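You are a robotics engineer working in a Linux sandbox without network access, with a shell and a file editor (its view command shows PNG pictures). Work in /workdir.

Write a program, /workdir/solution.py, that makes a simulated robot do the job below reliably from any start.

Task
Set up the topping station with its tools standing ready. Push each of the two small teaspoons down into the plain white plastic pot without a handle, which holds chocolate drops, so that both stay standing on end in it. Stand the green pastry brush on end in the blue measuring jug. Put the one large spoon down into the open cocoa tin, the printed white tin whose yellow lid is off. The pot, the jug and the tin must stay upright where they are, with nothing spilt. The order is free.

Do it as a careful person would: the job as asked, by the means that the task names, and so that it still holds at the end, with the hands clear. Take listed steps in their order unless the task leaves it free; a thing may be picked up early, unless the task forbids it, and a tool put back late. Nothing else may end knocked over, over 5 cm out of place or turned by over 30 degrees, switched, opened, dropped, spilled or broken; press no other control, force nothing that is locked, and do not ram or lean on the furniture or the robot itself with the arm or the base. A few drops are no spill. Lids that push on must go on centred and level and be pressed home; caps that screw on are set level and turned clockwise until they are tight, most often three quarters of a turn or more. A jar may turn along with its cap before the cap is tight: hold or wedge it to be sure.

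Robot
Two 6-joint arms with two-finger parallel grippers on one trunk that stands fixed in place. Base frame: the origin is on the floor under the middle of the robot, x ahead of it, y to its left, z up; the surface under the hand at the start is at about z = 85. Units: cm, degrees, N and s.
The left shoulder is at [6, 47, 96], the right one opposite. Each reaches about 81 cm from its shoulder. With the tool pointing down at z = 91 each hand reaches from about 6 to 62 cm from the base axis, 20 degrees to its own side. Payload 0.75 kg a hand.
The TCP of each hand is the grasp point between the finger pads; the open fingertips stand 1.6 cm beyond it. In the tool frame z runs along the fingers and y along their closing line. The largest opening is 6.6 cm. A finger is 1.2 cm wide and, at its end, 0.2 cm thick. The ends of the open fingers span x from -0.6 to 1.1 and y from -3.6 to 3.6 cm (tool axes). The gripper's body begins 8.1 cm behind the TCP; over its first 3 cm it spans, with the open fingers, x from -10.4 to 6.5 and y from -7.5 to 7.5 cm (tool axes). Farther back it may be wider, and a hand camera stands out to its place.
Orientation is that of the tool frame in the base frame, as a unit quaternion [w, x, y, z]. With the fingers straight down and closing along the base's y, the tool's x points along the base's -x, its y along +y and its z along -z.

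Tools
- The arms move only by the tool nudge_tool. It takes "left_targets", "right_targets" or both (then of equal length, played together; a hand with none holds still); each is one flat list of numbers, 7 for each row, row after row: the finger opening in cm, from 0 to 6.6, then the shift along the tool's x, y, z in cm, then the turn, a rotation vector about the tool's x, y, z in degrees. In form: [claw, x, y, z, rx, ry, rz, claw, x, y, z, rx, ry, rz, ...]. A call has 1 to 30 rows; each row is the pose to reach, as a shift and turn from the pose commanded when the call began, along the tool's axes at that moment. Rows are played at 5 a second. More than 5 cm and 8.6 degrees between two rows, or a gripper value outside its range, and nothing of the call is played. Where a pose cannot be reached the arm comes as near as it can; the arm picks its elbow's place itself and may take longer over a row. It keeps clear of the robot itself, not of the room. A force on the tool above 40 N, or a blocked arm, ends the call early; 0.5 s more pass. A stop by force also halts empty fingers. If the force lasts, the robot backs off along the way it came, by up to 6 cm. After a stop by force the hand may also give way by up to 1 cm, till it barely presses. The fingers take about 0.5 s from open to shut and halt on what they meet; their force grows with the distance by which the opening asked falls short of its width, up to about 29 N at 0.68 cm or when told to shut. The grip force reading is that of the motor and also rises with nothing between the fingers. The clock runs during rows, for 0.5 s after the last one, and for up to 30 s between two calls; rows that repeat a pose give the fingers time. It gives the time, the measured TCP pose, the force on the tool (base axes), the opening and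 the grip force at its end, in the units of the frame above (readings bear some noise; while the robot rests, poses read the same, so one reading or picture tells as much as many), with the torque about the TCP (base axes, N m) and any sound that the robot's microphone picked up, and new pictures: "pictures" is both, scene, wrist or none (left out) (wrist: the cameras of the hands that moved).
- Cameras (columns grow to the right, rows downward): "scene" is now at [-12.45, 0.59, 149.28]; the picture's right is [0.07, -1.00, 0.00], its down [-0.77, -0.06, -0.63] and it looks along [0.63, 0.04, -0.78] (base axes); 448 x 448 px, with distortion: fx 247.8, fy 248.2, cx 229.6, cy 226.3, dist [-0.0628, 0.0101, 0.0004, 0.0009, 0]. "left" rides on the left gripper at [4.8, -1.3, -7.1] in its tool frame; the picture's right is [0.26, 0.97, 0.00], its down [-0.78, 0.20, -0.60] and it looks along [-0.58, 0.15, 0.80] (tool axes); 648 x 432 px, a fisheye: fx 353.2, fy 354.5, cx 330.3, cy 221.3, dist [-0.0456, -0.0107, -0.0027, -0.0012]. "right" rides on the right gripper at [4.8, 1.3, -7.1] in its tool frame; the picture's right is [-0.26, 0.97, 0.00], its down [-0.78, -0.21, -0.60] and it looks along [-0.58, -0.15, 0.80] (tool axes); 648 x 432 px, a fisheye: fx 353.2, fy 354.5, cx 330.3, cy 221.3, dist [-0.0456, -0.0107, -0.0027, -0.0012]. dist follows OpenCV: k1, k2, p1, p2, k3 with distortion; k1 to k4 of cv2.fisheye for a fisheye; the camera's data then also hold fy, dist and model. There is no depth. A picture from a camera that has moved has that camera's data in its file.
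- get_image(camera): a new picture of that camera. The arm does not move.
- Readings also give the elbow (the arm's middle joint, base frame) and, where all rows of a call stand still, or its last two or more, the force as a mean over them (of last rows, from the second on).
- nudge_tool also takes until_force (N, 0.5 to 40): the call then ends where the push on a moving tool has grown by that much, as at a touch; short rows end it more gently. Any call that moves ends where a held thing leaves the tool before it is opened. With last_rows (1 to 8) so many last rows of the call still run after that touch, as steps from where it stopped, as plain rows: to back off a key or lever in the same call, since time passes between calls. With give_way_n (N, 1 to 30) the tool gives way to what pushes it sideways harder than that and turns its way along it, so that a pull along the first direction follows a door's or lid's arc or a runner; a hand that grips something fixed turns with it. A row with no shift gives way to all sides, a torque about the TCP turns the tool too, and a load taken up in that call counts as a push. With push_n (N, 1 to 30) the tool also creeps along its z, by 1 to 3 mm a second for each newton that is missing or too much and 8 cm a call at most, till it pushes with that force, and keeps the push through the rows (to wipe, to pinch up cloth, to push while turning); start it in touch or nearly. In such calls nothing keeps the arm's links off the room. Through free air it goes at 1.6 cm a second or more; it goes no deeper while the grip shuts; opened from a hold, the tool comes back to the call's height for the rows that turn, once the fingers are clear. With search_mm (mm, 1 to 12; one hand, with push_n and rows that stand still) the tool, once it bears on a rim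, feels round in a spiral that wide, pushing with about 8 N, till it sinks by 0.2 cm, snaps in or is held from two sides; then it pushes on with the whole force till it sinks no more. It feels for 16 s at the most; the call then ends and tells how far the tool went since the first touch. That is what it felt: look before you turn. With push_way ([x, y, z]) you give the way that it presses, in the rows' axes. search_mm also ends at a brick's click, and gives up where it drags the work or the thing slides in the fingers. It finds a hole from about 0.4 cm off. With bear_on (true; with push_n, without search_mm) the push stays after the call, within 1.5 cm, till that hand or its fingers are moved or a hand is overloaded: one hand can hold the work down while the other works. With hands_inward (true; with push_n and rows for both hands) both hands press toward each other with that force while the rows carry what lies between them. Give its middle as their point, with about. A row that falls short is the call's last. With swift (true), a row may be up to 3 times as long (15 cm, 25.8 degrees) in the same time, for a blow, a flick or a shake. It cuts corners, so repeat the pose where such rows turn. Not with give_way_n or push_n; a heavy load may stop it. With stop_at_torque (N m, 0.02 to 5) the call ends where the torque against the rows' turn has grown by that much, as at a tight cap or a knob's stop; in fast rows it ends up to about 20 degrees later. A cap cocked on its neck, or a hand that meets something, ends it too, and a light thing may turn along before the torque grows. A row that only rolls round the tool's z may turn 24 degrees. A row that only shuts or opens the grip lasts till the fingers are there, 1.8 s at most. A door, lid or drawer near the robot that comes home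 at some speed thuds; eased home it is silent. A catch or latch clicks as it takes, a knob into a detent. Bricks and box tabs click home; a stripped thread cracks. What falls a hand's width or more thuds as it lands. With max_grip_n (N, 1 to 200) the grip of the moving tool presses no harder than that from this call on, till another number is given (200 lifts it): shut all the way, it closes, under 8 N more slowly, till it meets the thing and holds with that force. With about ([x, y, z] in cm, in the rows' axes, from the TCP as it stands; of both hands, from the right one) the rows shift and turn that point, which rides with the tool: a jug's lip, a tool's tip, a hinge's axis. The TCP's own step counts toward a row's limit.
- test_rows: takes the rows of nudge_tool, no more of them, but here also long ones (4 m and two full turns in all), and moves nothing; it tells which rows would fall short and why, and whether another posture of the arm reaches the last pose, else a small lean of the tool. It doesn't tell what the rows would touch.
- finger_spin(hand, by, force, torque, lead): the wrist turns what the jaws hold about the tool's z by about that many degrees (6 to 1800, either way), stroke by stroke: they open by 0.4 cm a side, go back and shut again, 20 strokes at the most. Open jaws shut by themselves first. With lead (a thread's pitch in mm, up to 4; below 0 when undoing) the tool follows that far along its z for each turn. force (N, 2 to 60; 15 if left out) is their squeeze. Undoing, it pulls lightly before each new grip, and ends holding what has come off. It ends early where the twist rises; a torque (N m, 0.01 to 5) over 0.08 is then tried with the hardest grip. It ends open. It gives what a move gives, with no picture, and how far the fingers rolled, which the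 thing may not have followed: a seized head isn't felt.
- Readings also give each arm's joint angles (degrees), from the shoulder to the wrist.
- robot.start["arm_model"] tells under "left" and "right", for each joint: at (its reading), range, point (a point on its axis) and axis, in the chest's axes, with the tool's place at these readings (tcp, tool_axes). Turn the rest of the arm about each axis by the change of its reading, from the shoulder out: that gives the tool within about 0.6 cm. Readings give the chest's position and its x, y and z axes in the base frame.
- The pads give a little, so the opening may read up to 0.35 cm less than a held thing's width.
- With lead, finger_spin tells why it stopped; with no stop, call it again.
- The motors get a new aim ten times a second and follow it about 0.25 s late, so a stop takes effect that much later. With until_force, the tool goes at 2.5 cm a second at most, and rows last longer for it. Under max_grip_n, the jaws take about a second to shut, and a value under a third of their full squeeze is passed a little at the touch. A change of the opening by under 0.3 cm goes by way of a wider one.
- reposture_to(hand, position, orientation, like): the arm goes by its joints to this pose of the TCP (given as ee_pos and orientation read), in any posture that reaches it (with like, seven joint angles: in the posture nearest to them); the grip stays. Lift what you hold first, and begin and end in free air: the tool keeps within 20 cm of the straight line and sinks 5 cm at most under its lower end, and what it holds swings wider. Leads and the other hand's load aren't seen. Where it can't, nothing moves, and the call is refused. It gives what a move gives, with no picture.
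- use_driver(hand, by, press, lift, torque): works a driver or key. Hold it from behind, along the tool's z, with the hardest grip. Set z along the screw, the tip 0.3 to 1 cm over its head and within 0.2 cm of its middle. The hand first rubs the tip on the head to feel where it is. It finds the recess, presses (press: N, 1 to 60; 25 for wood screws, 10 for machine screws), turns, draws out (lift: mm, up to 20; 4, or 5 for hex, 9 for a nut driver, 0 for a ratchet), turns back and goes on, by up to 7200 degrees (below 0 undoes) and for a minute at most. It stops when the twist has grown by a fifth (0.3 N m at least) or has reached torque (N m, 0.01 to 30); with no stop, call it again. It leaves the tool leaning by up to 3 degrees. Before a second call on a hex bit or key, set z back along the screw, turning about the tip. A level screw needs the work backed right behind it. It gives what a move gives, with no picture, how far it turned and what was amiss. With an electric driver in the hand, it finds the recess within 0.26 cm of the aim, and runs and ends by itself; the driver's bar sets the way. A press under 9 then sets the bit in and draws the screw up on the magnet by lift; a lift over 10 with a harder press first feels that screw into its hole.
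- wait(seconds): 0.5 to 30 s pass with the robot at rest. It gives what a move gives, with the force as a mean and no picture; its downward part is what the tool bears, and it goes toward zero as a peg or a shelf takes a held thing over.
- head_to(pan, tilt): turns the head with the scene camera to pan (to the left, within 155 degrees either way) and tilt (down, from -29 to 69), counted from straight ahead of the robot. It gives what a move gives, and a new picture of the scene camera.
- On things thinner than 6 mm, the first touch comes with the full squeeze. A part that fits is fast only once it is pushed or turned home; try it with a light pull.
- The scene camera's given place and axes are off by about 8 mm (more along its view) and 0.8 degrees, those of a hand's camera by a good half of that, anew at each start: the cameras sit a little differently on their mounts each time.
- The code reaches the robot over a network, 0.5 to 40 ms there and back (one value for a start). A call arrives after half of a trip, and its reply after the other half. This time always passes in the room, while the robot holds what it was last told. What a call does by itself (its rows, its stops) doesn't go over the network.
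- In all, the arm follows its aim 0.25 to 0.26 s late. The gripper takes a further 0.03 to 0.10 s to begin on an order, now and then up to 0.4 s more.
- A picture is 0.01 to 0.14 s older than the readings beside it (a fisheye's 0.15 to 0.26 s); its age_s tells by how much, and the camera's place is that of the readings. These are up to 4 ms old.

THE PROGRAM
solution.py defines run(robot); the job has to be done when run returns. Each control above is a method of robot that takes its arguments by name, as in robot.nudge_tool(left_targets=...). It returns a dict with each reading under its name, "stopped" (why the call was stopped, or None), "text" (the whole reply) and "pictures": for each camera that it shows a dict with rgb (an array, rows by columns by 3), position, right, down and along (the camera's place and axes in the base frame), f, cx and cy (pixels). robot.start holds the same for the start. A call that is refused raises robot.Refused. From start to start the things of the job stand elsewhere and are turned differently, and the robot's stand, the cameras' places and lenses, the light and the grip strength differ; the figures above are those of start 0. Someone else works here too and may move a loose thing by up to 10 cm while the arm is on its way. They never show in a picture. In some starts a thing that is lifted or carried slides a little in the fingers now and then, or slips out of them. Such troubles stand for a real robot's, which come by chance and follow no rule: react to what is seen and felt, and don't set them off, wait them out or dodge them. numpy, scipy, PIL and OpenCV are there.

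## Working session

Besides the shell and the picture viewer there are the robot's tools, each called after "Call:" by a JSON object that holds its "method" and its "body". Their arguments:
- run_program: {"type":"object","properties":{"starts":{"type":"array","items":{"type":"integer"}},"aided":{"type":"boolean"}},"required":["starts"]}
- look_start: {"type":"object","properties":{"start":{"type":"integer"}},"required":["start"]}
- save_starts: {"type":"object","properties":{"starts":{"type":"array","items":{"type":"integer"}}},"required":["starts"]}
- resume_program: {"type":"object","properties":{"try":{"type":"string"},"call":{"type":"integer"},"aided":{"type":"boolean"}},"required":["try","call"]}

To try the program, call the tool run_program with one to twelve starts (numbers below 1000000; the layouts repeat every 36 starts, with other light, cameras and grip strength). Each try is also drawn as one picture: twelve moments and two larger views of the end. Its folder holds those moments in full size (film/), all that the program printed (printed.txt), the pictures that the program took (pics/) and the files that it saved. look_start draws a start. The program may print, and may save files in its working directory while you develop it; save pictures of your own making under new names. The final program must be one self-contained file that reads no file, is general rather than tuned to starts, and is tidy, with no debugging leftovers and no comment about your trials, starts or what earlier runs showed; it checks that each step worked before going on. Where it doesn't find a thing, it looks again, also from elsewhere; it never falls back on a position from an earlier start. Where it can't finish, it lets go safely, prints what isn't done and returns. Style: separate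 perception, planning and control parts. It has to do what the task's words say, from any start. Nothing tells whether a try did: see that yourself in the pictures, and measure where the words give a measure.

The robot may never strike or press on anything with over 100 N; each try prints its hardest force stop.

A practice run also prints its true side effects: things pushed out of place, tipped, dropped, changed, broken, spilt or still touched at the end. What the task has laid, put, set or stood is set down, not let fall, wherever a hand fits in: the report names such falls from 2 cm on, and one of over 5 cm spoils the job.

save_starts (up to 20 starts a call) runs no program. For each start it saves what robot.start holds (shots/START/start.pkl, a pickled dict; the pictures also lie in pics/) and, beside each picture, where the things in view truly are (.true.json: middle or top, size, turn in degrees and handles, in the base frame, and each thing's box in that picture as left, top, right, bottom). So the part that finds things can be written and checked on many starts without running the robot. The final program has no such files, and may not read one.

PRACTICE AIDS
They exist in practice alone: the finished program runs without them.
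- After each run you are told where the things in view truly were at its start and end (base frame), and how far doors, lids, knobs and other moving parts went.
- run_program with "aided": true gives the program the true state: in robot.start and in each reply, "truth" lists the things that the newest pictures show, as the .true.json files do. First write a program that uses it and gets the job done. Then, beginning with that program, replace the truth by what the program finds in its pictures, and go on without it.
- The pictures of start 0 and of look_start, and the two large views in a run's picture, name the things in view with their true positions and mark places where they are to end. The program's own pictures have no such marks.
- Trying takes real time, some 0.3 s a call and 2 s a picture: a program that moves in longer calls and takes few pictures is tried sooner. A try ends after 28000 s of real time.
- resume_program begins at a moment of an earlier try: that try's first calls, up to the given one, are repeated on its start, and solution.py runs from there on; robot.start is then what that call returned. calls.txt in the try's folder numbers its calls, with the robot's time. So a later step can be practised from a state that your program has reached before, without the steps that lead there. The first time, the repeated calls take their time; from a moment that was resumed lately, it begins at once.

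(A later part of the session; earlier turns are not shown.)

```bash
cd /workdir; ls; ls src dev runs; wc -l src/*.py
```

```text
dev
pics
runs
shots
solution.py
src
start0
dev:
base.py
build.sh
e1.py
e2.py
e3.py
e4.py
e5.py
logger.py
m.png
mont.py
o1.txt
o2.txt
overlay.py
sheet0.png
sheet1.png
sheet2.png
sheet3.png
sol.py
survey.py
survey.txt
t_dbg.py
t_scene.py
tools.py
view.py
x.py

runs:
002_start1
004_start0
005_start0
006_start0
007_start0
008_start22
008_start34
008_start5
008_start8

src:
00_head.py
10_view.py
11_flat.py
12_vessel.py
20_arm.py
30_control.py
  203 src/00_head.py
  231 src/10_view.py
   89 src/11_flat.py
   86 src/12_vessel.py
  155 src/20_arm.py
  167 src/30_control.py
  931 total
```

```bash
cd /workdir; cat src/00_head.py src/10_view.py
```

```text
"""Sets up the topping station: teaspoons into the pot, brush into the jug, spoon into the tin.

Perception fits outline models of the things to the pictures. Planning chooses a hand, a grasp and
free paths. Control moves the soft arms and checks each step. Units are cm and degrees.
"""
import copy
import itertools
from dataclasses import dataclass, field, replace
from functools import cached_property

import cv2
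import numpy as np
from scipy.spatial.transform import Rotation

TABLE = 85.0
UP = np.array([0.0, 0.0, 1.0])
HANDS = ("left", "right")


# ======================================================================================
# Geometry
# ======================================================================================

def norm(v):
    return np.linalg.norm(v, axis=-1)


def unit(v):
    v = np.asarray(v, float)
    return v / (norm(v)[..., None] + 1e-12)


def vector(*parts):
    return np.stack(np.broadcast_arrays(*parts), -1).astype(float)


def heading(angle):
    a = np.radians(angle)
    return vector(np.cos(a), np.sin(a), 0.0)


def bearing(v):
    return np.degrees(np.arctan2(v[..., 1], v[..., 0]))


def wrapped(angle):
    return (angle + 180.0) % 360.0 - 180.0


def angle_between(a, b):
    return np.degrees(np.arccos(np.clip(np.sum(unit(a) * unit(b), -1), -1, 1)))


def turn(rotvec):
    """Rotation matrices for rotation vectors."""
    v = np.asarray(rotvec, float)
    return Rotation.from_rotvec(v.reshape(-1, 3), degrees=True).as_matrix().reshape(v.shape + (3,))


def turn_y(angle):
    return turn(vector(0.0, angle, 0.0))


def turn_z(angle):
    return turn(vector(0.0, 0.0, angle))


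def rotvec_of(matrix):
    return Rotation.from_matrix(matrix).as_rotvec(degrees=True)


def transposed(matrix):
    return np.swapaxes(matrix, -1, -2)


def rotated(matrix, v):
    return np.einsum("...ij,...j->...i", matrix, v)


def grid(*axes):
    """All combinations of the given values, one to a row."""
    return np.stack(np.meshgrid(*axes, indexing="ij"), -1).reshape(-1, len(axes)).astype(float)


def steps(half, step):
    n = int(round(half / step))
    return np.arange(-n, n + 1) * step


@dataclass
class Pose:
    """A place p and axes R; both may carry leading batch dimensions."""
    p: np.ndarray
    R: np.ndarray

    def __matmul__(self, other):
        return Pose(self.p + rotated(self.R, other.p), self.R @ other.R)

    def __getitem__(self, index):
        return Pose(self.p[index], self.R[index])

    def inverse(self):
        return Pose(-rotated(transposed(self.R), self.p), transposed(self.R))

    def shifted(self, shift):
        p = self.p + shift
        return Pose(p, np.broadcast_to(self.R, p.shape + (3,)))

    def point(self, local):
        return self.p + rotated(self.R, np.asarray(local, float))

    def points(self, local):
        return self.p[..., None, :] + local @ transposed(self.R)


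# ======================================================================================
# The things of the job
# ======================================================================================

@dataclass(frozen=True)
class VesselKind:
    name: str
    foot_radius: float
    rim_radius: float
    height: float
    floor: float


@dataclass(frozen=True)
class UtensilKind:
    """Its frame has the origin under the handle's end, x towards the head and z up as it lies."""
    name: str
    profile: tuple      # rows of: distance from the handle's end, half width, height
    outlined: float     # how much of the length shows as an outline on the table
    head: float         # where the widest part is
    hold: float         # where the fingers take it for standing it up
    vessel: VesselKind

    @property
    def length(self):
        return self.profile[-1][0]

    def half_width(self, along):
        return np.interp(along, *np.array(self.profile).T[[0, 1]])

    def height(self, along):
        return np.interp(along, *np.array(self.profile).T[[0, 2]])

    def spine(self, along):
        return vector(along, 0.0, self.height(along))


SPOON_PROFILE = np.array([
    (0.0, 0.15, 0.15), (0.3, 0.36, 0.15), (1.2, 0.42, 0.25), (5.0, 0.33, 0.75), (8.6, 0.2, 1.25),
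    (9.4, 0.25, 1.15), (9.9, 0.8, 1.05), (10.6, 1.27, 1.05), (11.5, 1.43, 1.1), (12.5, 1.25, 1.15),
    (13.4, 0.8, 1.2), (14.0, 0.2, 1.25)])
BRUSH_PROFILE = ((0.0, 0.8, 0.6), (7.3, 0.68, 0.6), (12.0, 1.75, 0.7), (21.0, 1.75, 0.7))

POT = VesselKind("pot", 4.4, 5.3, 11.0, 0.4)
TIN = VesselKind("tin", 3.75, 3.75, 12.5, 0.4)
JUG = VesselKind("jug", 4.7, 5.6, 14.4, 0.4)
VESSELS = (JUG, TIN, POT)

TEASPOON = UtensilKind("teaspoon", tuple(map(tuple, SPOON_PROFILE)), 14.0, 11.6, 2.0, POT)
SPOON = UtensilKind("spoon", tuple(map(tuple, SPOON_PROFILE * 1.35)), 18.9, 15.7, 2.8, TIN)
BRUSH = UtensilKind("brush", BRUSH_PROFILE, 14.3, 12.0, 2.2, JUG)


@dataclass
class Vessel:
    kind: VesselKind
    foot: np.ndarray
    score: float = 0.0
    handle_bearings: tuple = ()     # the ways in which the jug's handle may point

    @property
    def mouth(self):
        return self.foot + UP * self.kind.height


@dataclass
class Utensil:
    kind: UtensilKind
    pose: Pose
    score: float = 0.0

    @property
    def yaw(self):
        return float(bearing(self.pose.R[:, 0]))

    @property
    def middle(self):
        return self.at(self.kind.length / 2)

    @property
    def tip(self):
        return self.at(self.kind.length)

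    def at(self, along):
        return self.pose.point(self.kind.spine(along))

    def spine(self, count=12):
        return self.at(np.linspace(0, self.kind.length, count))


# ======================================================================================
# Perception: pictures, edges and outline fitting
# ======================================================================================

class Edges:
    """Thin edges, 0 to 1, for each pixel and each of a few directions of the edge's normal.

    'any' tells how busy the picture is at each pixel, whatever the direction.
    """
    BINS = 8

    def __init__(self, maps, busy):
        self.maps = maps
        self.any = busy
        self._wider = {}

    @classmethod
    def of(cls, image, blur, faint):
        normals = heading(np.arange(cls.BINS) * 180 / cls.BINS)[:, :2].astype(np.float32)

        def slopes(picture):
            gy, gx = np.gradient(picture.reshape(picture.shape[:2] + (-1,)), axis=(0, 1))
            xx, xy, yy = (gx * gx).mean(-1), (gx * gy).mean(-1), (gy * gy).mean(-1)
            return np.sqrt(np.maximum([xx * c * c + 2 * xy * c * s + yy * s * s for c, s in normals], 0))

        sharp = cv2.GaussianBlur(image, (0, 0), blur)
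        plain = slopes(sharp)
        across = np.minimum(plain, slopes(sharp - cv2.GaussianBlur(sharp, (0, 0), 3 * blur)))
        noise = np.percentile(across.max(0), 35)
        strength = np.maximum(across - 0.6 * np.roll(across, cls.BINS // 2, 0) - noise, 0)
        strength /= strength + faint + 1.5 * noise
        maps = []
        for normal, slope, edge in zip(normals, plain, strength):
            ahead, behind = (cv2.warpAffine(slope, np.c_[np.eye(2), way * normal], slope.shape[::-1])
                             for way in (1, -1))
            thin = edge * (slope >= np.maximum(ahead, behind))
            maps.append(np.minimum(cv2.GaussianBlur(thin, (0, 0), 0.9 * blur) * 2.3 * blur, 1))
        busy = np.maximum(across.max(0) - 1.5 * noise, 0)
        return cls(np.dstack(maps).astype(np.float32), busy / (busy + faint + 1.5 * noise))

    def wider(self, radius):
        """The same edges spread by some pixels, for a coarse search."""
        radius = int(round(radius))
        if radius < 1:
            return self
        if radius not in self._wider:
            disc = cv2.getStructuringElement(cv2.MORPH_ELLIPSE, (2 * radius + 1, 2 * radius + 1))
            self._wider[radius] = Edges(cv2.GaussianBlur(cv2.dilate(self.maps, disc), (0, 0), radius / 2), self.any)
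        return self._wider[radius]


class View:
    """A picture with its camera, and the mask of the pixels that show the room."""

    def __init__(self, picture, zoom=1):
        self.rgb = cv2.resize(np.asarray(picture["rgb"], np.uint8), None, fx=zoom, fy=zoom,
                              interpolation=cv2.INTER_CUBIC)
        axes = np.array([picture["right"], picture["down"], picture["along"]], float).T
        self.pose = Pose(np.array(picture["position"], float), Rotation.from_matrix(axes).as_matrix())
        self.focal = zoom * np.array([picture["f"], picture.get("fy", picture["f"])])
        self.centre = zoom * (np.array([picture["cx"], picture["cy"]]) + 0.5) - 0.5
        self.dist = list(picture.get("dist", ())) + [0.0] * 5
        self.fisheye = picture.get("model") == "fisheye"
        self.blur = 0.6 + 0.4 * zoom
        self.free = np.zeros(self.rgb.shape[:2], np.uint8)
        self.free[3:-3, 3:-3] = 1
        if self.fisheye:
            v, u = np.indices(self.free.shape)
            self.free[np.hypot(u - self.centre[0], v - self.centre[1]) > 0.95 * self.focal[0]] = 0

    def project(self, points):
        local = (points - self.pose.p) @ self.pose.R
        x, y, z = local[..., 0], local[..., 1], local[..., 2]
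        k = self.dist
        if self.fisheye:
            r = np.hypot(x, y) + 1e-9
            t = np.minimum(np.arctan2(r, z), 1.3)
            s = t * t
            gain = t * (1 + s * (k[0] + s * (k[1] + s * (k[2] + s * k[3])))) / r
            u, v = x * gain, y * gain
        else:
            z = np.maximum(z, 1.0)
            x, y = x / z, y / z
            s = np.minimum(x * x + y * y, 3.0)
            gain = 1 + s * (k[0] + s * (k[1] + s * k[4]))
            u = x * gain + 2 * k[2] * x * y + k[3] * (s + 2 * x * x)
            v = y * gain + 2 * k[3] * x * y + k[2] * (s + 2 * y * y)
        return np.stack([u, v], -1) * self.focal + self.centre

    def pixels(self, points):
        """Row and column indices of points; what is outside lands on the masked border."""
        return self.indices(self.project(points))

    def indices(self, uv):
        rows, columns = self.free.shape
        return (np.clip(uv[..., 1] + 0.5, 0, rows - 1).astype(np.int32),
                np.clip(uv[..., 0] + 0.5, 0, columns - 1).astype(np.int32))

    def scale_at(self, point):
        """Pixels to the centimetre."""
        return self.focal[0] / norm(point - self.pose.p)

    def hide(self, points, margin):
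        """Masks the convex outline of the points, and some pixels around it."""
        hull = cv2.convexHull(np.clip(self.project(points), -4000, 4000).astype(np.int32))
        cv2.fillConvexPoly(self.free, hull, 0)
        cv2.polylines(self.free, [hull], True, 0, 2 * int(margin) + 1)

    def copy(self):
        twin = copy.copy(self)
        twin.free = self.free.copy()
        return twin

    @cached_property
    def light(self):
        """Log brightness of the colours, with the colour cast taken out."""
        light = np.log(self.rgb.astype(np.float32) + 12.0)
        shown = light[self.free > 0][::7]
        return light - np.median(shown - shown.mean(-1, keepdims=True), 0)

    @cached_property
    def grey(self):
        return cv2.GaussianBlur(self.light.mean(-1), (0, 0), self.blur)

    @cached_property
    def green(self):
        r, g, b = cv2.split(cv2.GaussianBlur(self.light, (0, 0), self.blur))
        return np.clip((g - np.maximum(r, b) - 0.06) / 0.2, 0, 1)

    @cached_property
    def blue(self):
        r, g, b = cv2.split(cv2.GaussianBlur(self.light, (0, 0), self.blur))
        return np.clip((b - r - 0.2) / 0.3, 0, 1) * (b > g)

    @cached_property
    def edges(self):
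        return Edges.of(self.light, self.blur, 0.006)

    @cached_property
    def green_edges(self):
        return Edges.of(self.green, self.blur, 0.04)

    def mean_at(self, image, points):
        """Mean of an image over the unmasked points of each row."""
        at = self.pixels(points)
        seen = self.free[at]
        return (image[at] * seen).sum(-1) / (seen.sum(-1) + 1e-3)

    def support(self, edges, points, tangents):
        """How well edges follow each row of outline points, and how much of it is in view."""
        uv = self.project(points)
        way = self.project(points + 0.1 * tangents) - uv
        bins = np.round(np.arctan2(way[..., 0], -way[..., 1]) * Edges.BINS / np.pi).astype(np.int32)
        rows, columns = self.indices(uv)
        seen = self.free[rows, columns]
        total = (edges.maps[rows, columns, bins % Edges.BINS] * seen).sum(-1)
        return total / (seen.sum(-1) + 0.05 * seen.shape[-1]), seen.mean(-1)


def scores_of(score, tries):
    return np.concatenate([score(tries[i:i + 2000]) for i in range(0, len(tries), 2000)])


def climb(score, start, spans, rounds=5):
    """Maximises a score by ever finer grids around the best try. Returns it with its score."""
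    spans = np.array(spans, float)
    ticks = (0, -1, 1) if np.count_nonzero(spans) > 3 else (0, -0.5, 0.5, -1, 1)
    pattern = grid(*[ticks if span else (0,) for span in spans]) * spans
    best = np.array(start, float)
    for n in range(rounds):
        tries = best + pattern * 0.62 ** n
        scores = score(tries)
        best = tries[np.argmax(scores)]
    return best, float(scores.max())


def peaks(tries, scores, apart, count):
    """The best tries whose places lie apart."""
    found = []
    scores = scores.copy()
    while len(found) < count and np.isfinite(scores.max()):
        found.append(tries[np.argmax(scores)])
        scores[norm(tries[:, :2] - found[-1][:2]) < apart] = -np.inf
    return found


# ======================================================================================
# Perception: the hand's own fingers
# ======================================================================================

FULL_OPENING = 6.6
FINGERTIP_Z = 1.6
FINGERTIP_X = (-0.25, 0.75)


def finger_body(side, opening):
    """Points on the edges of one finger, in the tool frame."""
    tip = grid(FINGERTIP_X, (0.0, 0.25), (FINGERTIP_Z,))
    waist = grid((-2.2, 2.3), (0.3, 2.4), (-3.2,))
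    root = grid((-3.0, 3.0), (0.5, 3.3), (-6.0,))
    t = np.linspace(0, 1, 6)[:, None, None]
    points = np.concatenate([tip + (waist - tip) * t, waist + (root - waist) * t]).reshape(-1, 3)
    return (points + [0, opening / 2, 0]) * [1, side, 1]


def camera_mount_error(view, tool):
    """The true place of a hand's camera less its given one, in tool axes, from the open fingers."""
    camera = tool.inverse().point(view.pose.p)
    t = np.linspace(0.1, 1, 8)[:, None]
    outline, outward = [], []
    for side in (-1, 1):
        far = side * camera[1] < 0
        corners = np.array([(-2.0, 0.9 if far else 0.42), (-1.0, 0.0), (0.0, 0.0),
                            (-0.36 if far else -0.45, 1.5)]) + [FINGERTIP_X[1], FULL_OPENING / 2]
        for a, b in zip(corners, corners[1:]):
            outline.append((a + (b - a) * t) * [1, side])
            outward.append(np.tile(unit([b[1] - a[1], a[0] - b[0]]) * [1, side], (len(t), 1)))
    outline = np.c_[np.concatenate(outline), np.full(6 * len(t), FINGERTIP_Z)]
    outward = np.c_[np.concatenate(outward), np.zeros(6 * len(t))]

    def contrast(shifts, gap):
        outside, inside = (view.grey[view.pixels(tool.point(outline + way * outward - shifts[:, None]))]
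                           for way in (gap, -gap))
        return np.clip(outside - inside, -0.3, 0.6).mean(-1)

    tries = grid(*[steps(1.2, 0.12)] * 3)
    best = tries[np.argmax(scores_of(lambda s: contrast(s, 0.15), tries))]
    best, score = climb(lambda s: contrast(s, 0.06), best, (0.15, 0.15, 0.2))
    return best if score > 0.2 else None
```

```bash
cd /workdir; cat src/11_flat.py src/12_vessel.py src/20_arm.py
```

```text
# ======================================================================================
# Perception: utensils lying on the table
# ======================================================================================

def flat_outline(kind):
    """Outline points with tangents, and points around it where the table must be bare."""
    end = kind.outlined
    along = np.linspace(0.15, end - 0.15, 30)
    sides = [vector(along, side * kind.half_width(along), kind.height(along)) for side in (-1, 1)]
    points = sides + [kind.spine(a) + np.outer((-0.5, 0, 0.5), (0, kind.half_width(a), 0)) for a in (0, end)]
    tangents = [unit(np.gradient(side, axis=0)) for side in sides] + [np.tile((0.0, 1.0, 0.0), (6, 1))]
    along = np.linspace(0, end, 12)
    around = [vector(along, side * (kind.half_width(along) + 1.1), kind.height(along)) for side in (-1, 1)]
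    beyond = grid((0.9, 1.5, 2.1), (-0.35, 0.35), (0.0,))
    around += [kind.spine(0) - beyond, kind.spine(end) + beyond]
    return np.concatenate(points), np.concatenate(tangents), np.concatenate(around)


def flat_poses(tries, pivot):
    """Poses from rows of x, y, yaw and height, which place the point 'pivot' cm from the handle's end."""
    R = turn_z(tries[:, 2])
    return Pose(vector(tries[:, 0], tries[:, 1], tries[:, 3]) - pivot * R[:, :, 0], R)


def flat_score(view, kind, pivot, spread=0.0, least_seen=0.7):
    edges = (view.green_edges if kind is BRUSH else view.edges).wider(spread)
    points, tangents, around = flat_outline(kind)

    def score(tries):
        poses = flat_poses(tries, pivot)
        support, seen = view.support(edges, poses.points(points), tangents @ transposed(poses.R))
        return support - view.mean_at(edges.any, poses.points(around)) - 2 * np.maximum(least_seen - seen, 0)
    return score


def find_utensils(view, kinds, area):
    """All likely utensils of the given kinds with the head on the area's points, the best first."""
    if BRUSH in kinds:
        evidence = view.green
    else:
        evidence = view.edges.any * (1 - cv2.dilate(np.maximum(view.green, view.blue), np.ones((7, 7))))

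    def ring(radius):
        at = view.pixels(area[:, None] + UP + radius * heading(np.arange(0, 360, 30)))
        return (evidence[at] * view.free[at]).mean(-1)

    blob = (ring(0.5) + ring(1.1)) / 2 - ring(3.2)
    seeds = peaks(area[blob > 0.1], blob[blob > 0.1], 2.5, 16) if (blob > 0.1).any() else []
    found = []
    for seed, kind in itertools.product(seeds, kinds):
        tries = grid(steps(1.0, 0.5), steps(1.0, 0.5), np.arange(0, 360, 4), (TABLE,)) + [*seed[:2], 0, 0]
        coarse = flat_score(view, kind, kind.head, 0.25 * view.scale_at(seed))
        best = tries[np.argmax(scores_of(coarse, tries))]
        best[:2] -= heading(best[2])[:2] * (kind.head - kind.outlined / 2)
        best, score = climb(flat_score(view, kind, kind.outlined / 2), best, (0.5, 0.5, 3, 0), 6)
        found.append(Utensil(kind, flat_poses(best[None], kind.outlined / 2)[0], score))
    distinct = []
    for one in sorted(found, key=lambda u: -u.score):
        if one.score > 0.15 and not any(overlap(one, other) for other in distinct):
            distinct.append(one)
    return distinct


def overlap(one, other):
    return np.mean(norm(one.spine()[:, None] - other.spine(30)).min(1) < 1.5) > 0.3


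def refit_utensil(view, guess, pivot, reach, swing, lift=0.0, least_seen=0.7):
    """Fits a lying utensil near a guess: within 'reach' cm, 'swing' degrees and 'lift' cm of height."""
    kind = guess.kind
    start = np.array([*guess.at(pivot)[:2], guess.yaw, guess.pose.p[2]])
    step = max(reach / 10, 0.12)
    tries = start + grid(steps(reach, step), steps(reach, step), steps(swing, 2.5), (0,))
    coarse = flat_score(view, kind, pivot, 0.6 * step * view.scale_at(guess.at(pivot)), least_seen)
    fine = flat_score(view, kind, pivot, 0, least_seen)
    ray = guess.at(pivot) - view.pose.p
    rise = np.array([ray[0] / ray[2], ray[1] / ray[2], 0, 1])

    def lifted(rows):
        return rows * [1, 1, 1, 0] + [0, 0, 0, start[3]] + rows[:, 3:] * rise

    fits = []
    for best in peaks(tries, scores_of(coarse, tries), 2 * step, 3):
        best = climb(lambda rows: coarse(lifted(rows)), best * [1, 1, 1, 0], (step, step, 2, lift), 3)[0]
        fits.append(climb(lambda rows: fine(lifted(rows)), best, (step, step, 1.5, lift / 2), 7))
    best, score = max(fits, key=lambda fit: fit[1])
    return Utensil(kind, flat_poses(lifted(best[None]), pivot)[0], score)


# ======================================================================================
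# Perception: vessels
# ======================================================================================

def vessel_frames(view, feet):
    """Frames at the vessels' feet with x towards the camera."""
    return Pose(feet, turn_z(bearing(view.pose.p - feet)))


def wall_points(kind, angles, levels, share=1.0):
    rows = grid(angles, levels)
    radius = share * (kind.foot_radius + (kind.rim_radius - kind.foot_radius) * rows[:, 1:])
    return heading(rows[:, 0]) * radius + UP * kind.height * rows[:, 1:]


def vessel_body(vessel):
    return vessel.foot + wall_points(vessel.kind, np.arange(0, 360, 20), (0, 1))


def vessel_outline(kind, distance, elevation):
    """Rim, sides and near foot of a vessel seen from its +x, as points with tangents."""
    flare = (kind.rim_radius - kind.foot_radius) / kind.height
    graze = np.degrees(np.arccos(np.clip(kind.foot_radius / distance + flare * np.tan(np.radians(elevation)), 0, 0.9)))
    rim, foot = np.arange(0, 360, 12.0), np.linspace(-graze, graze, 10)
    levels = np.linspace(0.06, 0.9, 11)
    points = [wall_points(kind, rim, (1,)), wall_points(kind, foot, (0,)), wall_points(kind, (-graze, graze), levels)]
    sides = unit(UP + flare * heading(np.repeat((-graze, graze), len(levels))))
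    return np.concatenate(points), np.concatenate([heading(rim + 90), heading(foot + 90), sides])


def vessel_score(view, kind, near, spread=0.0):
    """Scores frames of a vessel that stands about at 'near' by its outline and its looks."""
    ray = view.pose.p - near
    points, tangents = vessel_outline(kind, norm(ray[:2]), 90 - angle_between(ray, UP))
    wall = wall_points(kind, np.linspace(-50, 50, 5), np.linspace(0.15, 0.7, 5))
    mouth = np.concatenate([wall_points(kind, np.arange(0, 360, 60), (1,), share) for share in (0.25, 0.55)])
    edges = view.edges.wider(spread)

    def score(frames):
        support, seen = view.support(edges, frames.points(points), tangents @ transposed(frames.R))
        on_wall, in_mouth = frames.points(wall), frames.points(mouth)
        blue = view.mean_at(view.blue, on_wall)
        texture = view.mean_at(edges.any, on_wall)
        darker = view.mean_at(view.grey, on_wall) - view.mean_at(view.grey, in_mouth)
        if kind is JUG:
            looks = 0.6 * (blue - 1) + 0.3 * (view.mean_at(view.blue, in_mouth) - 0.5)
        elif kind is TIN:
            looks = 0.4 * (np.clip(darker, -0.3, 0.4) - 0.3) - blue
        else:
            looks = 0.1 - 0.7 * texture - 0.4 * np.maximum(np.abs(darker) - 0.3, 0) - blue
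        return support + looks - 2 * np.maximum(0.6 - seen, 0)
    return score


def find_vessel(view, kind, area, step):
    """The best fit of a vessel with its foot on the area's points, which lie 'step' apart."""
    near = area.mean(0)

    def on_table(score):
        return lambda rows: score(vessel_frames(view, vector(rows[:, 0], rows[:, 1], TABLE)))

    coarse = on_table(vessel_score(view, kind, near, 0.45 * step * view.scale_at(near)))
    fits = [climb(on_table(vessel_score(view, kind, start)), start[:2], (step, step))
            for start in peaks(area, scores_of(coarse, area), 2.0, 8)]
    best, score = max(fits, key=lambda fit: fit[1])
    vessel = Vessel(kind, np.array([*best, TABLE]), score)
    if kind is JUG:
        vessel.handle_bearings = jug_handle_bearings(view, vessel)
    return vessel


JUG_HANDLE = np.array([(7.0, 0, 13.6), (8.5, 0, 13.4)] + [(9.5, 0, z) for z in np.linspace(12.5, 4.5, 6)])


def jug_handle_bearings(view, jug):
    """The bearings at which the handle shows, or else those at which the jug would hide it."""
    outside = view.copy()
    outside.hide(vessel_body(jug), 2)
    bearings = np.arange(0, 360, 10.0)
    at = view.pixels(Pose(jug.foot, turn_z(bearings)).points(JUG_HANDLE))
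    blue = cv2.dilate(view.blue, np.ones((5, 5)))[at]
    seen = outside.free[at]
    belief = ((2 * blue - 1) * seen).sum(-1)
    return tuple(bearings[belief >= belief.max() - 2.5])


# ======================================================================================
# Planning: the arm, its body and the room
# ======================================================================================

class Kinematics:
    """A six-joint arm with a spherical wrist. Angles count as on the right arm, the wrist bent down."""
    JOINTS = [0, 1, 3, 4, 5, 6]

    def __init__(self, model, chest):
        points, axes = np.array(model["point"]), np.array(model["axis"])
        upper, fore, hand = points[3] - points[1], points[5] - points[3], model["tcp"] - points[5]
        self.shoulder = points[1] + chest
        self.lengths = norm(np.array([upper, fore, hand]))
        self.crook = float(np.degrees(np.arctan2(np.cross(UP, upper) @ axes[1], upper[2])) - model["at"][1])
        self.signs = np.sign([axes[0, 2], 1, 1, axes[4] @ fore, 1, axes[6] @ hand])
        self.limits = np.array(model["range"])[self.JOINTS].T

    def angles(self, reading):
        return np.array(reading)[self.JOINTS] * self.signs

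    def links(self, q):
        """The elbow, the wrist and the tool's pose."""
        waist = turn_z(q[..., 0])
        elbow = self.shoulder + (waist @ turn_y(q[..., 1] + self.crook))[..., 2] * self.lengths[0]
        fore = waist @ turn_y(q[..., 1] + q[..., 2])
        wrist = elbow + fore[..., 2] * self.lengths[1]
        R = fore @ turn_z(q[..., 3]) @ turn_y(q[..., 4]) @ turn_z(q[..., 5])
        return elbow, wrist, Pose(wrist + R[..., 2] * self.lengths[2], R)

    def tool(self, q):
        return self.links(q)[2]

    def solve(self, tool):
        """Joint angles for tool poses, and their ease: 1 far from all limits, below 0 out of reach."""
        upper, fore, hand = self.lengths
        w = tool.p - tool.R[..., 2] * hand - self.shoulder
        bend = np.arccos(np.clip((norm(w) ** 2 - upper ** 2 - fore ** 2) / (2 * upper * fore), -1, 1))
        lean = np.arctan2(norm(w[..., :2]), w[..., 2]) - np.arctan2(fore * np.sin(bend), upper + fore * np.cos(bend))
        q1, q2, q3 = bearing(w), np.degrees(lean) - self.crook, np.degrees(bend) + self.crook
        M = transposed(turn_z(q1) @ turn_y(q2 + q3)) @ tool.R
        q = vector(q1, q2, q3, bearing(M[..., 2]), np.degrees(np.arccos(np.clip(M[..., 2, 2], -1, 1))),
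                   np.degrees(np.arctan2(M[..., 2, 1], -M[..., 2, 0])))
        to_limit = np.minimum(q - self.limits[0], self.limits[1] - q).min(-1)
        ease = np.min([(upper + fore - 0.6 - norm(w)) / 3.5, (to_limit - 3) / 14, (q[..., 4] - 8) / 18,
                       (100 - np.abs(q1)) / 10, (norm(w[..., :2]) - 6) / 6], 0)
        return q, np.minimum(ease, 1)


HAND_BALLS = np.array(
    [(x, y, -9.6, 2.0) for x in (-1.5, 1.5) for y in (-6.2, -3.0, 3.0, 6.2)]
    + [(5.3, 0, -8.3, 2.4), (-9.2, 0, -12.3, 2.9), (-5.5, 0, -13.3, 2.6),
       (0, 0, -11.5, 3.8), (0, 0, -16.0, 4.2), (0, 0, -20.0, 4.5)])
FINGER_BALLS = np.array([(0.25, 0.1, 1.1, 0.62), (0.2, 0.3, -0.2, 1.05), (0.1, 0.7, -2.1, 1.6),
                         (-1.0, 1.3, -4.2, 1.45), (1.0, 1.3, -4.2, 1.45),
                         (-1.5, 1.7, -6.1, 1.6), (1.5, 1.7, -6.1, 1.6)])


def finger_balls(opening):
    return np.concatenate([(FINGER_BALLS + [0, opening / 2, 0, 0]) * [1, side, 1, 1] for side in (-1, 1)])


def utensil_balls(kind, pose):
    along = np.linspace(0.5, kind.length - 0.8, 8)
    return np.c_[pose.points(kind.spine(along)), kind.half_width(along) + 0.4]


def body_balls(kinematics, q, carried):
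    """Centres and radii of balls that cover an arm; 'carried' are further balls in the tool frame."""
    elbow, wrist, tool = kinematics.links(q)
    t = np.linspace(0, 1, 6)[1:, None]
    local = np.concatenate([carried, HAND_BALLS])
    centres = [tool.points(local[:, :3]), wrist[..., None, :] + (elbow - wrist)[..., None, :] * t,
               elbow[..., None, :] + (kinematics.shoulder - elbow)[..., None, :] * t[:3]]
    return np.concatenate(centres, -2), np.concatenate([local[:, 3], np.full(8, 4.6)])


def vessel_columns(vessel):
    """Upright cylinders that cover a vessel, as rows of x, y, radius, bottom and top."""
    top = vessel.mouth[2]
    columns = [(*vessel.foot[:2], vessel.kind.rim_radius + 0.1, TABLE, top)]
    for way in heading(np.array(vessel.handle_bearings)):
        columns += [(*(vessel.foot + out * way)[:2], 1.4, TABLE + 4, top) for out in (-5.6, 7.0, 9.0)]
    return np.array(columns)


def column_gaps(columns, centres):
    """The distance from each point to the nearest column."""
    gaps = np.full(centres.shape[:-1], 99.0)
    for x, y, radius, bottom, top in columns:
        out = np.hypot(centres[..., 0] - x, centres[..., 1] - y) - radius
        over = np.maximum(centres[..., 2] - top, bottom - centres[..., 2])
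        gaps = np.minimum(gaps, np.hypot(np.maximum(out, 0), np.maximum(over, 0)) + np.minimum(np.maximum(out, over), 0))
    return gaps


def ball_gaps(balls, centres):
    """The distance from each point to the nearest ball."""
    gaps = np.full(centres.shape[:-1], 99.0)
    for centre, radius in zip(*balls):
        gaps = np.minimum(gaps, norm(centres - centre) - radius)
    return gaps


@dataclass
class Room:
    """What an arm must keep clear of: columns, the other arm, and low things anywhere on the table."""
    columns: np.ndarray
    other_arm: tuple
    LOW_THINGS = 6.0
    ARM_GAP = 3.0

    def clearance(self, centres, radii, floor=TABLE + LOW_THINGS):
        gaps = np.minimum(column_gaps(self.columns, centres), centres[..., 2] - floor)
        return (np.minimum(gaps, ball_gaps(self.other_arm, centres) - self.ARM_GAP) - radii).min(-1)


def strain(ease):
    """The cost of an ease or a clearance given as a share of the comfortable one."""
    return np.where(ease > 0, 4 * (1 - np.clip(ease, 0, 1)) ** 2, np.inf)


def plan_path(kinematics, room, carried, start, goal):
    """Joint waypoints from start to goal that keep clear of the room, or None."""
    rng = np.random.default_rng(0)
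    ends = np.array([start, goal])
    end_gaps = room.clearance(*body_balls(kinematics, ends, carried))
    end_balls = body_balls(kinematics, ends, carried)[0]
    t = np.linspace(0, 1, 15)[:-1, None]

    def costs(vias):
        knots = np.concatenate([np.tile(start, (len(vias), 1, 1)), vias, np.tile(goal, (len(vias), 1, 1))], 1)
        legs = np.diff(knots, axis=1)
        q = (knots[:, :-1, None] + legs[:, :, None] * t).reshape(len(vias), -1, 6)
        centres, radii = body_balls(kinematics, q, carried)
        away = norm(centres[..., None, :, :] - end_balls).max(-1)
        wanted = np.minimum((end_gaps + 0.25 * away).min(-1) - 0.3, 4.0)
        lack = np.maximum(wanted - room.clearance(centres, radii), 0).max(-1)
        return norm(legs * [2, 2, 1.5, 0.5, 0.8, 0.4]).sum(-1) + 150 * lack, lack

    low = np.maximum(kinematics.limits[0] + 4, [-100, -70, 30, -180, 12, -180])
    high = kinematics.limits[1] - 4
    best = start + np.outer((1 / 3, 2 / 3), goal - start)
    cost, lack = (value[0] for value in costs(best[None]))
    for spread in (1.0, 1.0, 0.5, 0.5, 0.25, 1.5, 1.0, 0.5, 0.25, 0.12):
        if lack == 0:
            break
        noise = rng.normal(size=(90, 2, 6)) * [14, 16, 18, 25, 22, 30] * spread * rng.uniform(0.3, 1.2, (90, 1, 1))
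        near_ends = ends + (best - ends) * rng.uniform(0, 1.2, (90, 2, 1))
        vias = np.clip(np.where(rng.random((90, 1, 1)) < 0.5, best, near_ends) + noise, low, high)
        tried, lacks = costs(vias)
        if tried.min() < cost:
            best, cost, lack = vias[tried.argmin()], tried.min(), lacks[tried.argmin()]
    return np.array([*best, goal]) if lack < 1.5 else None
```

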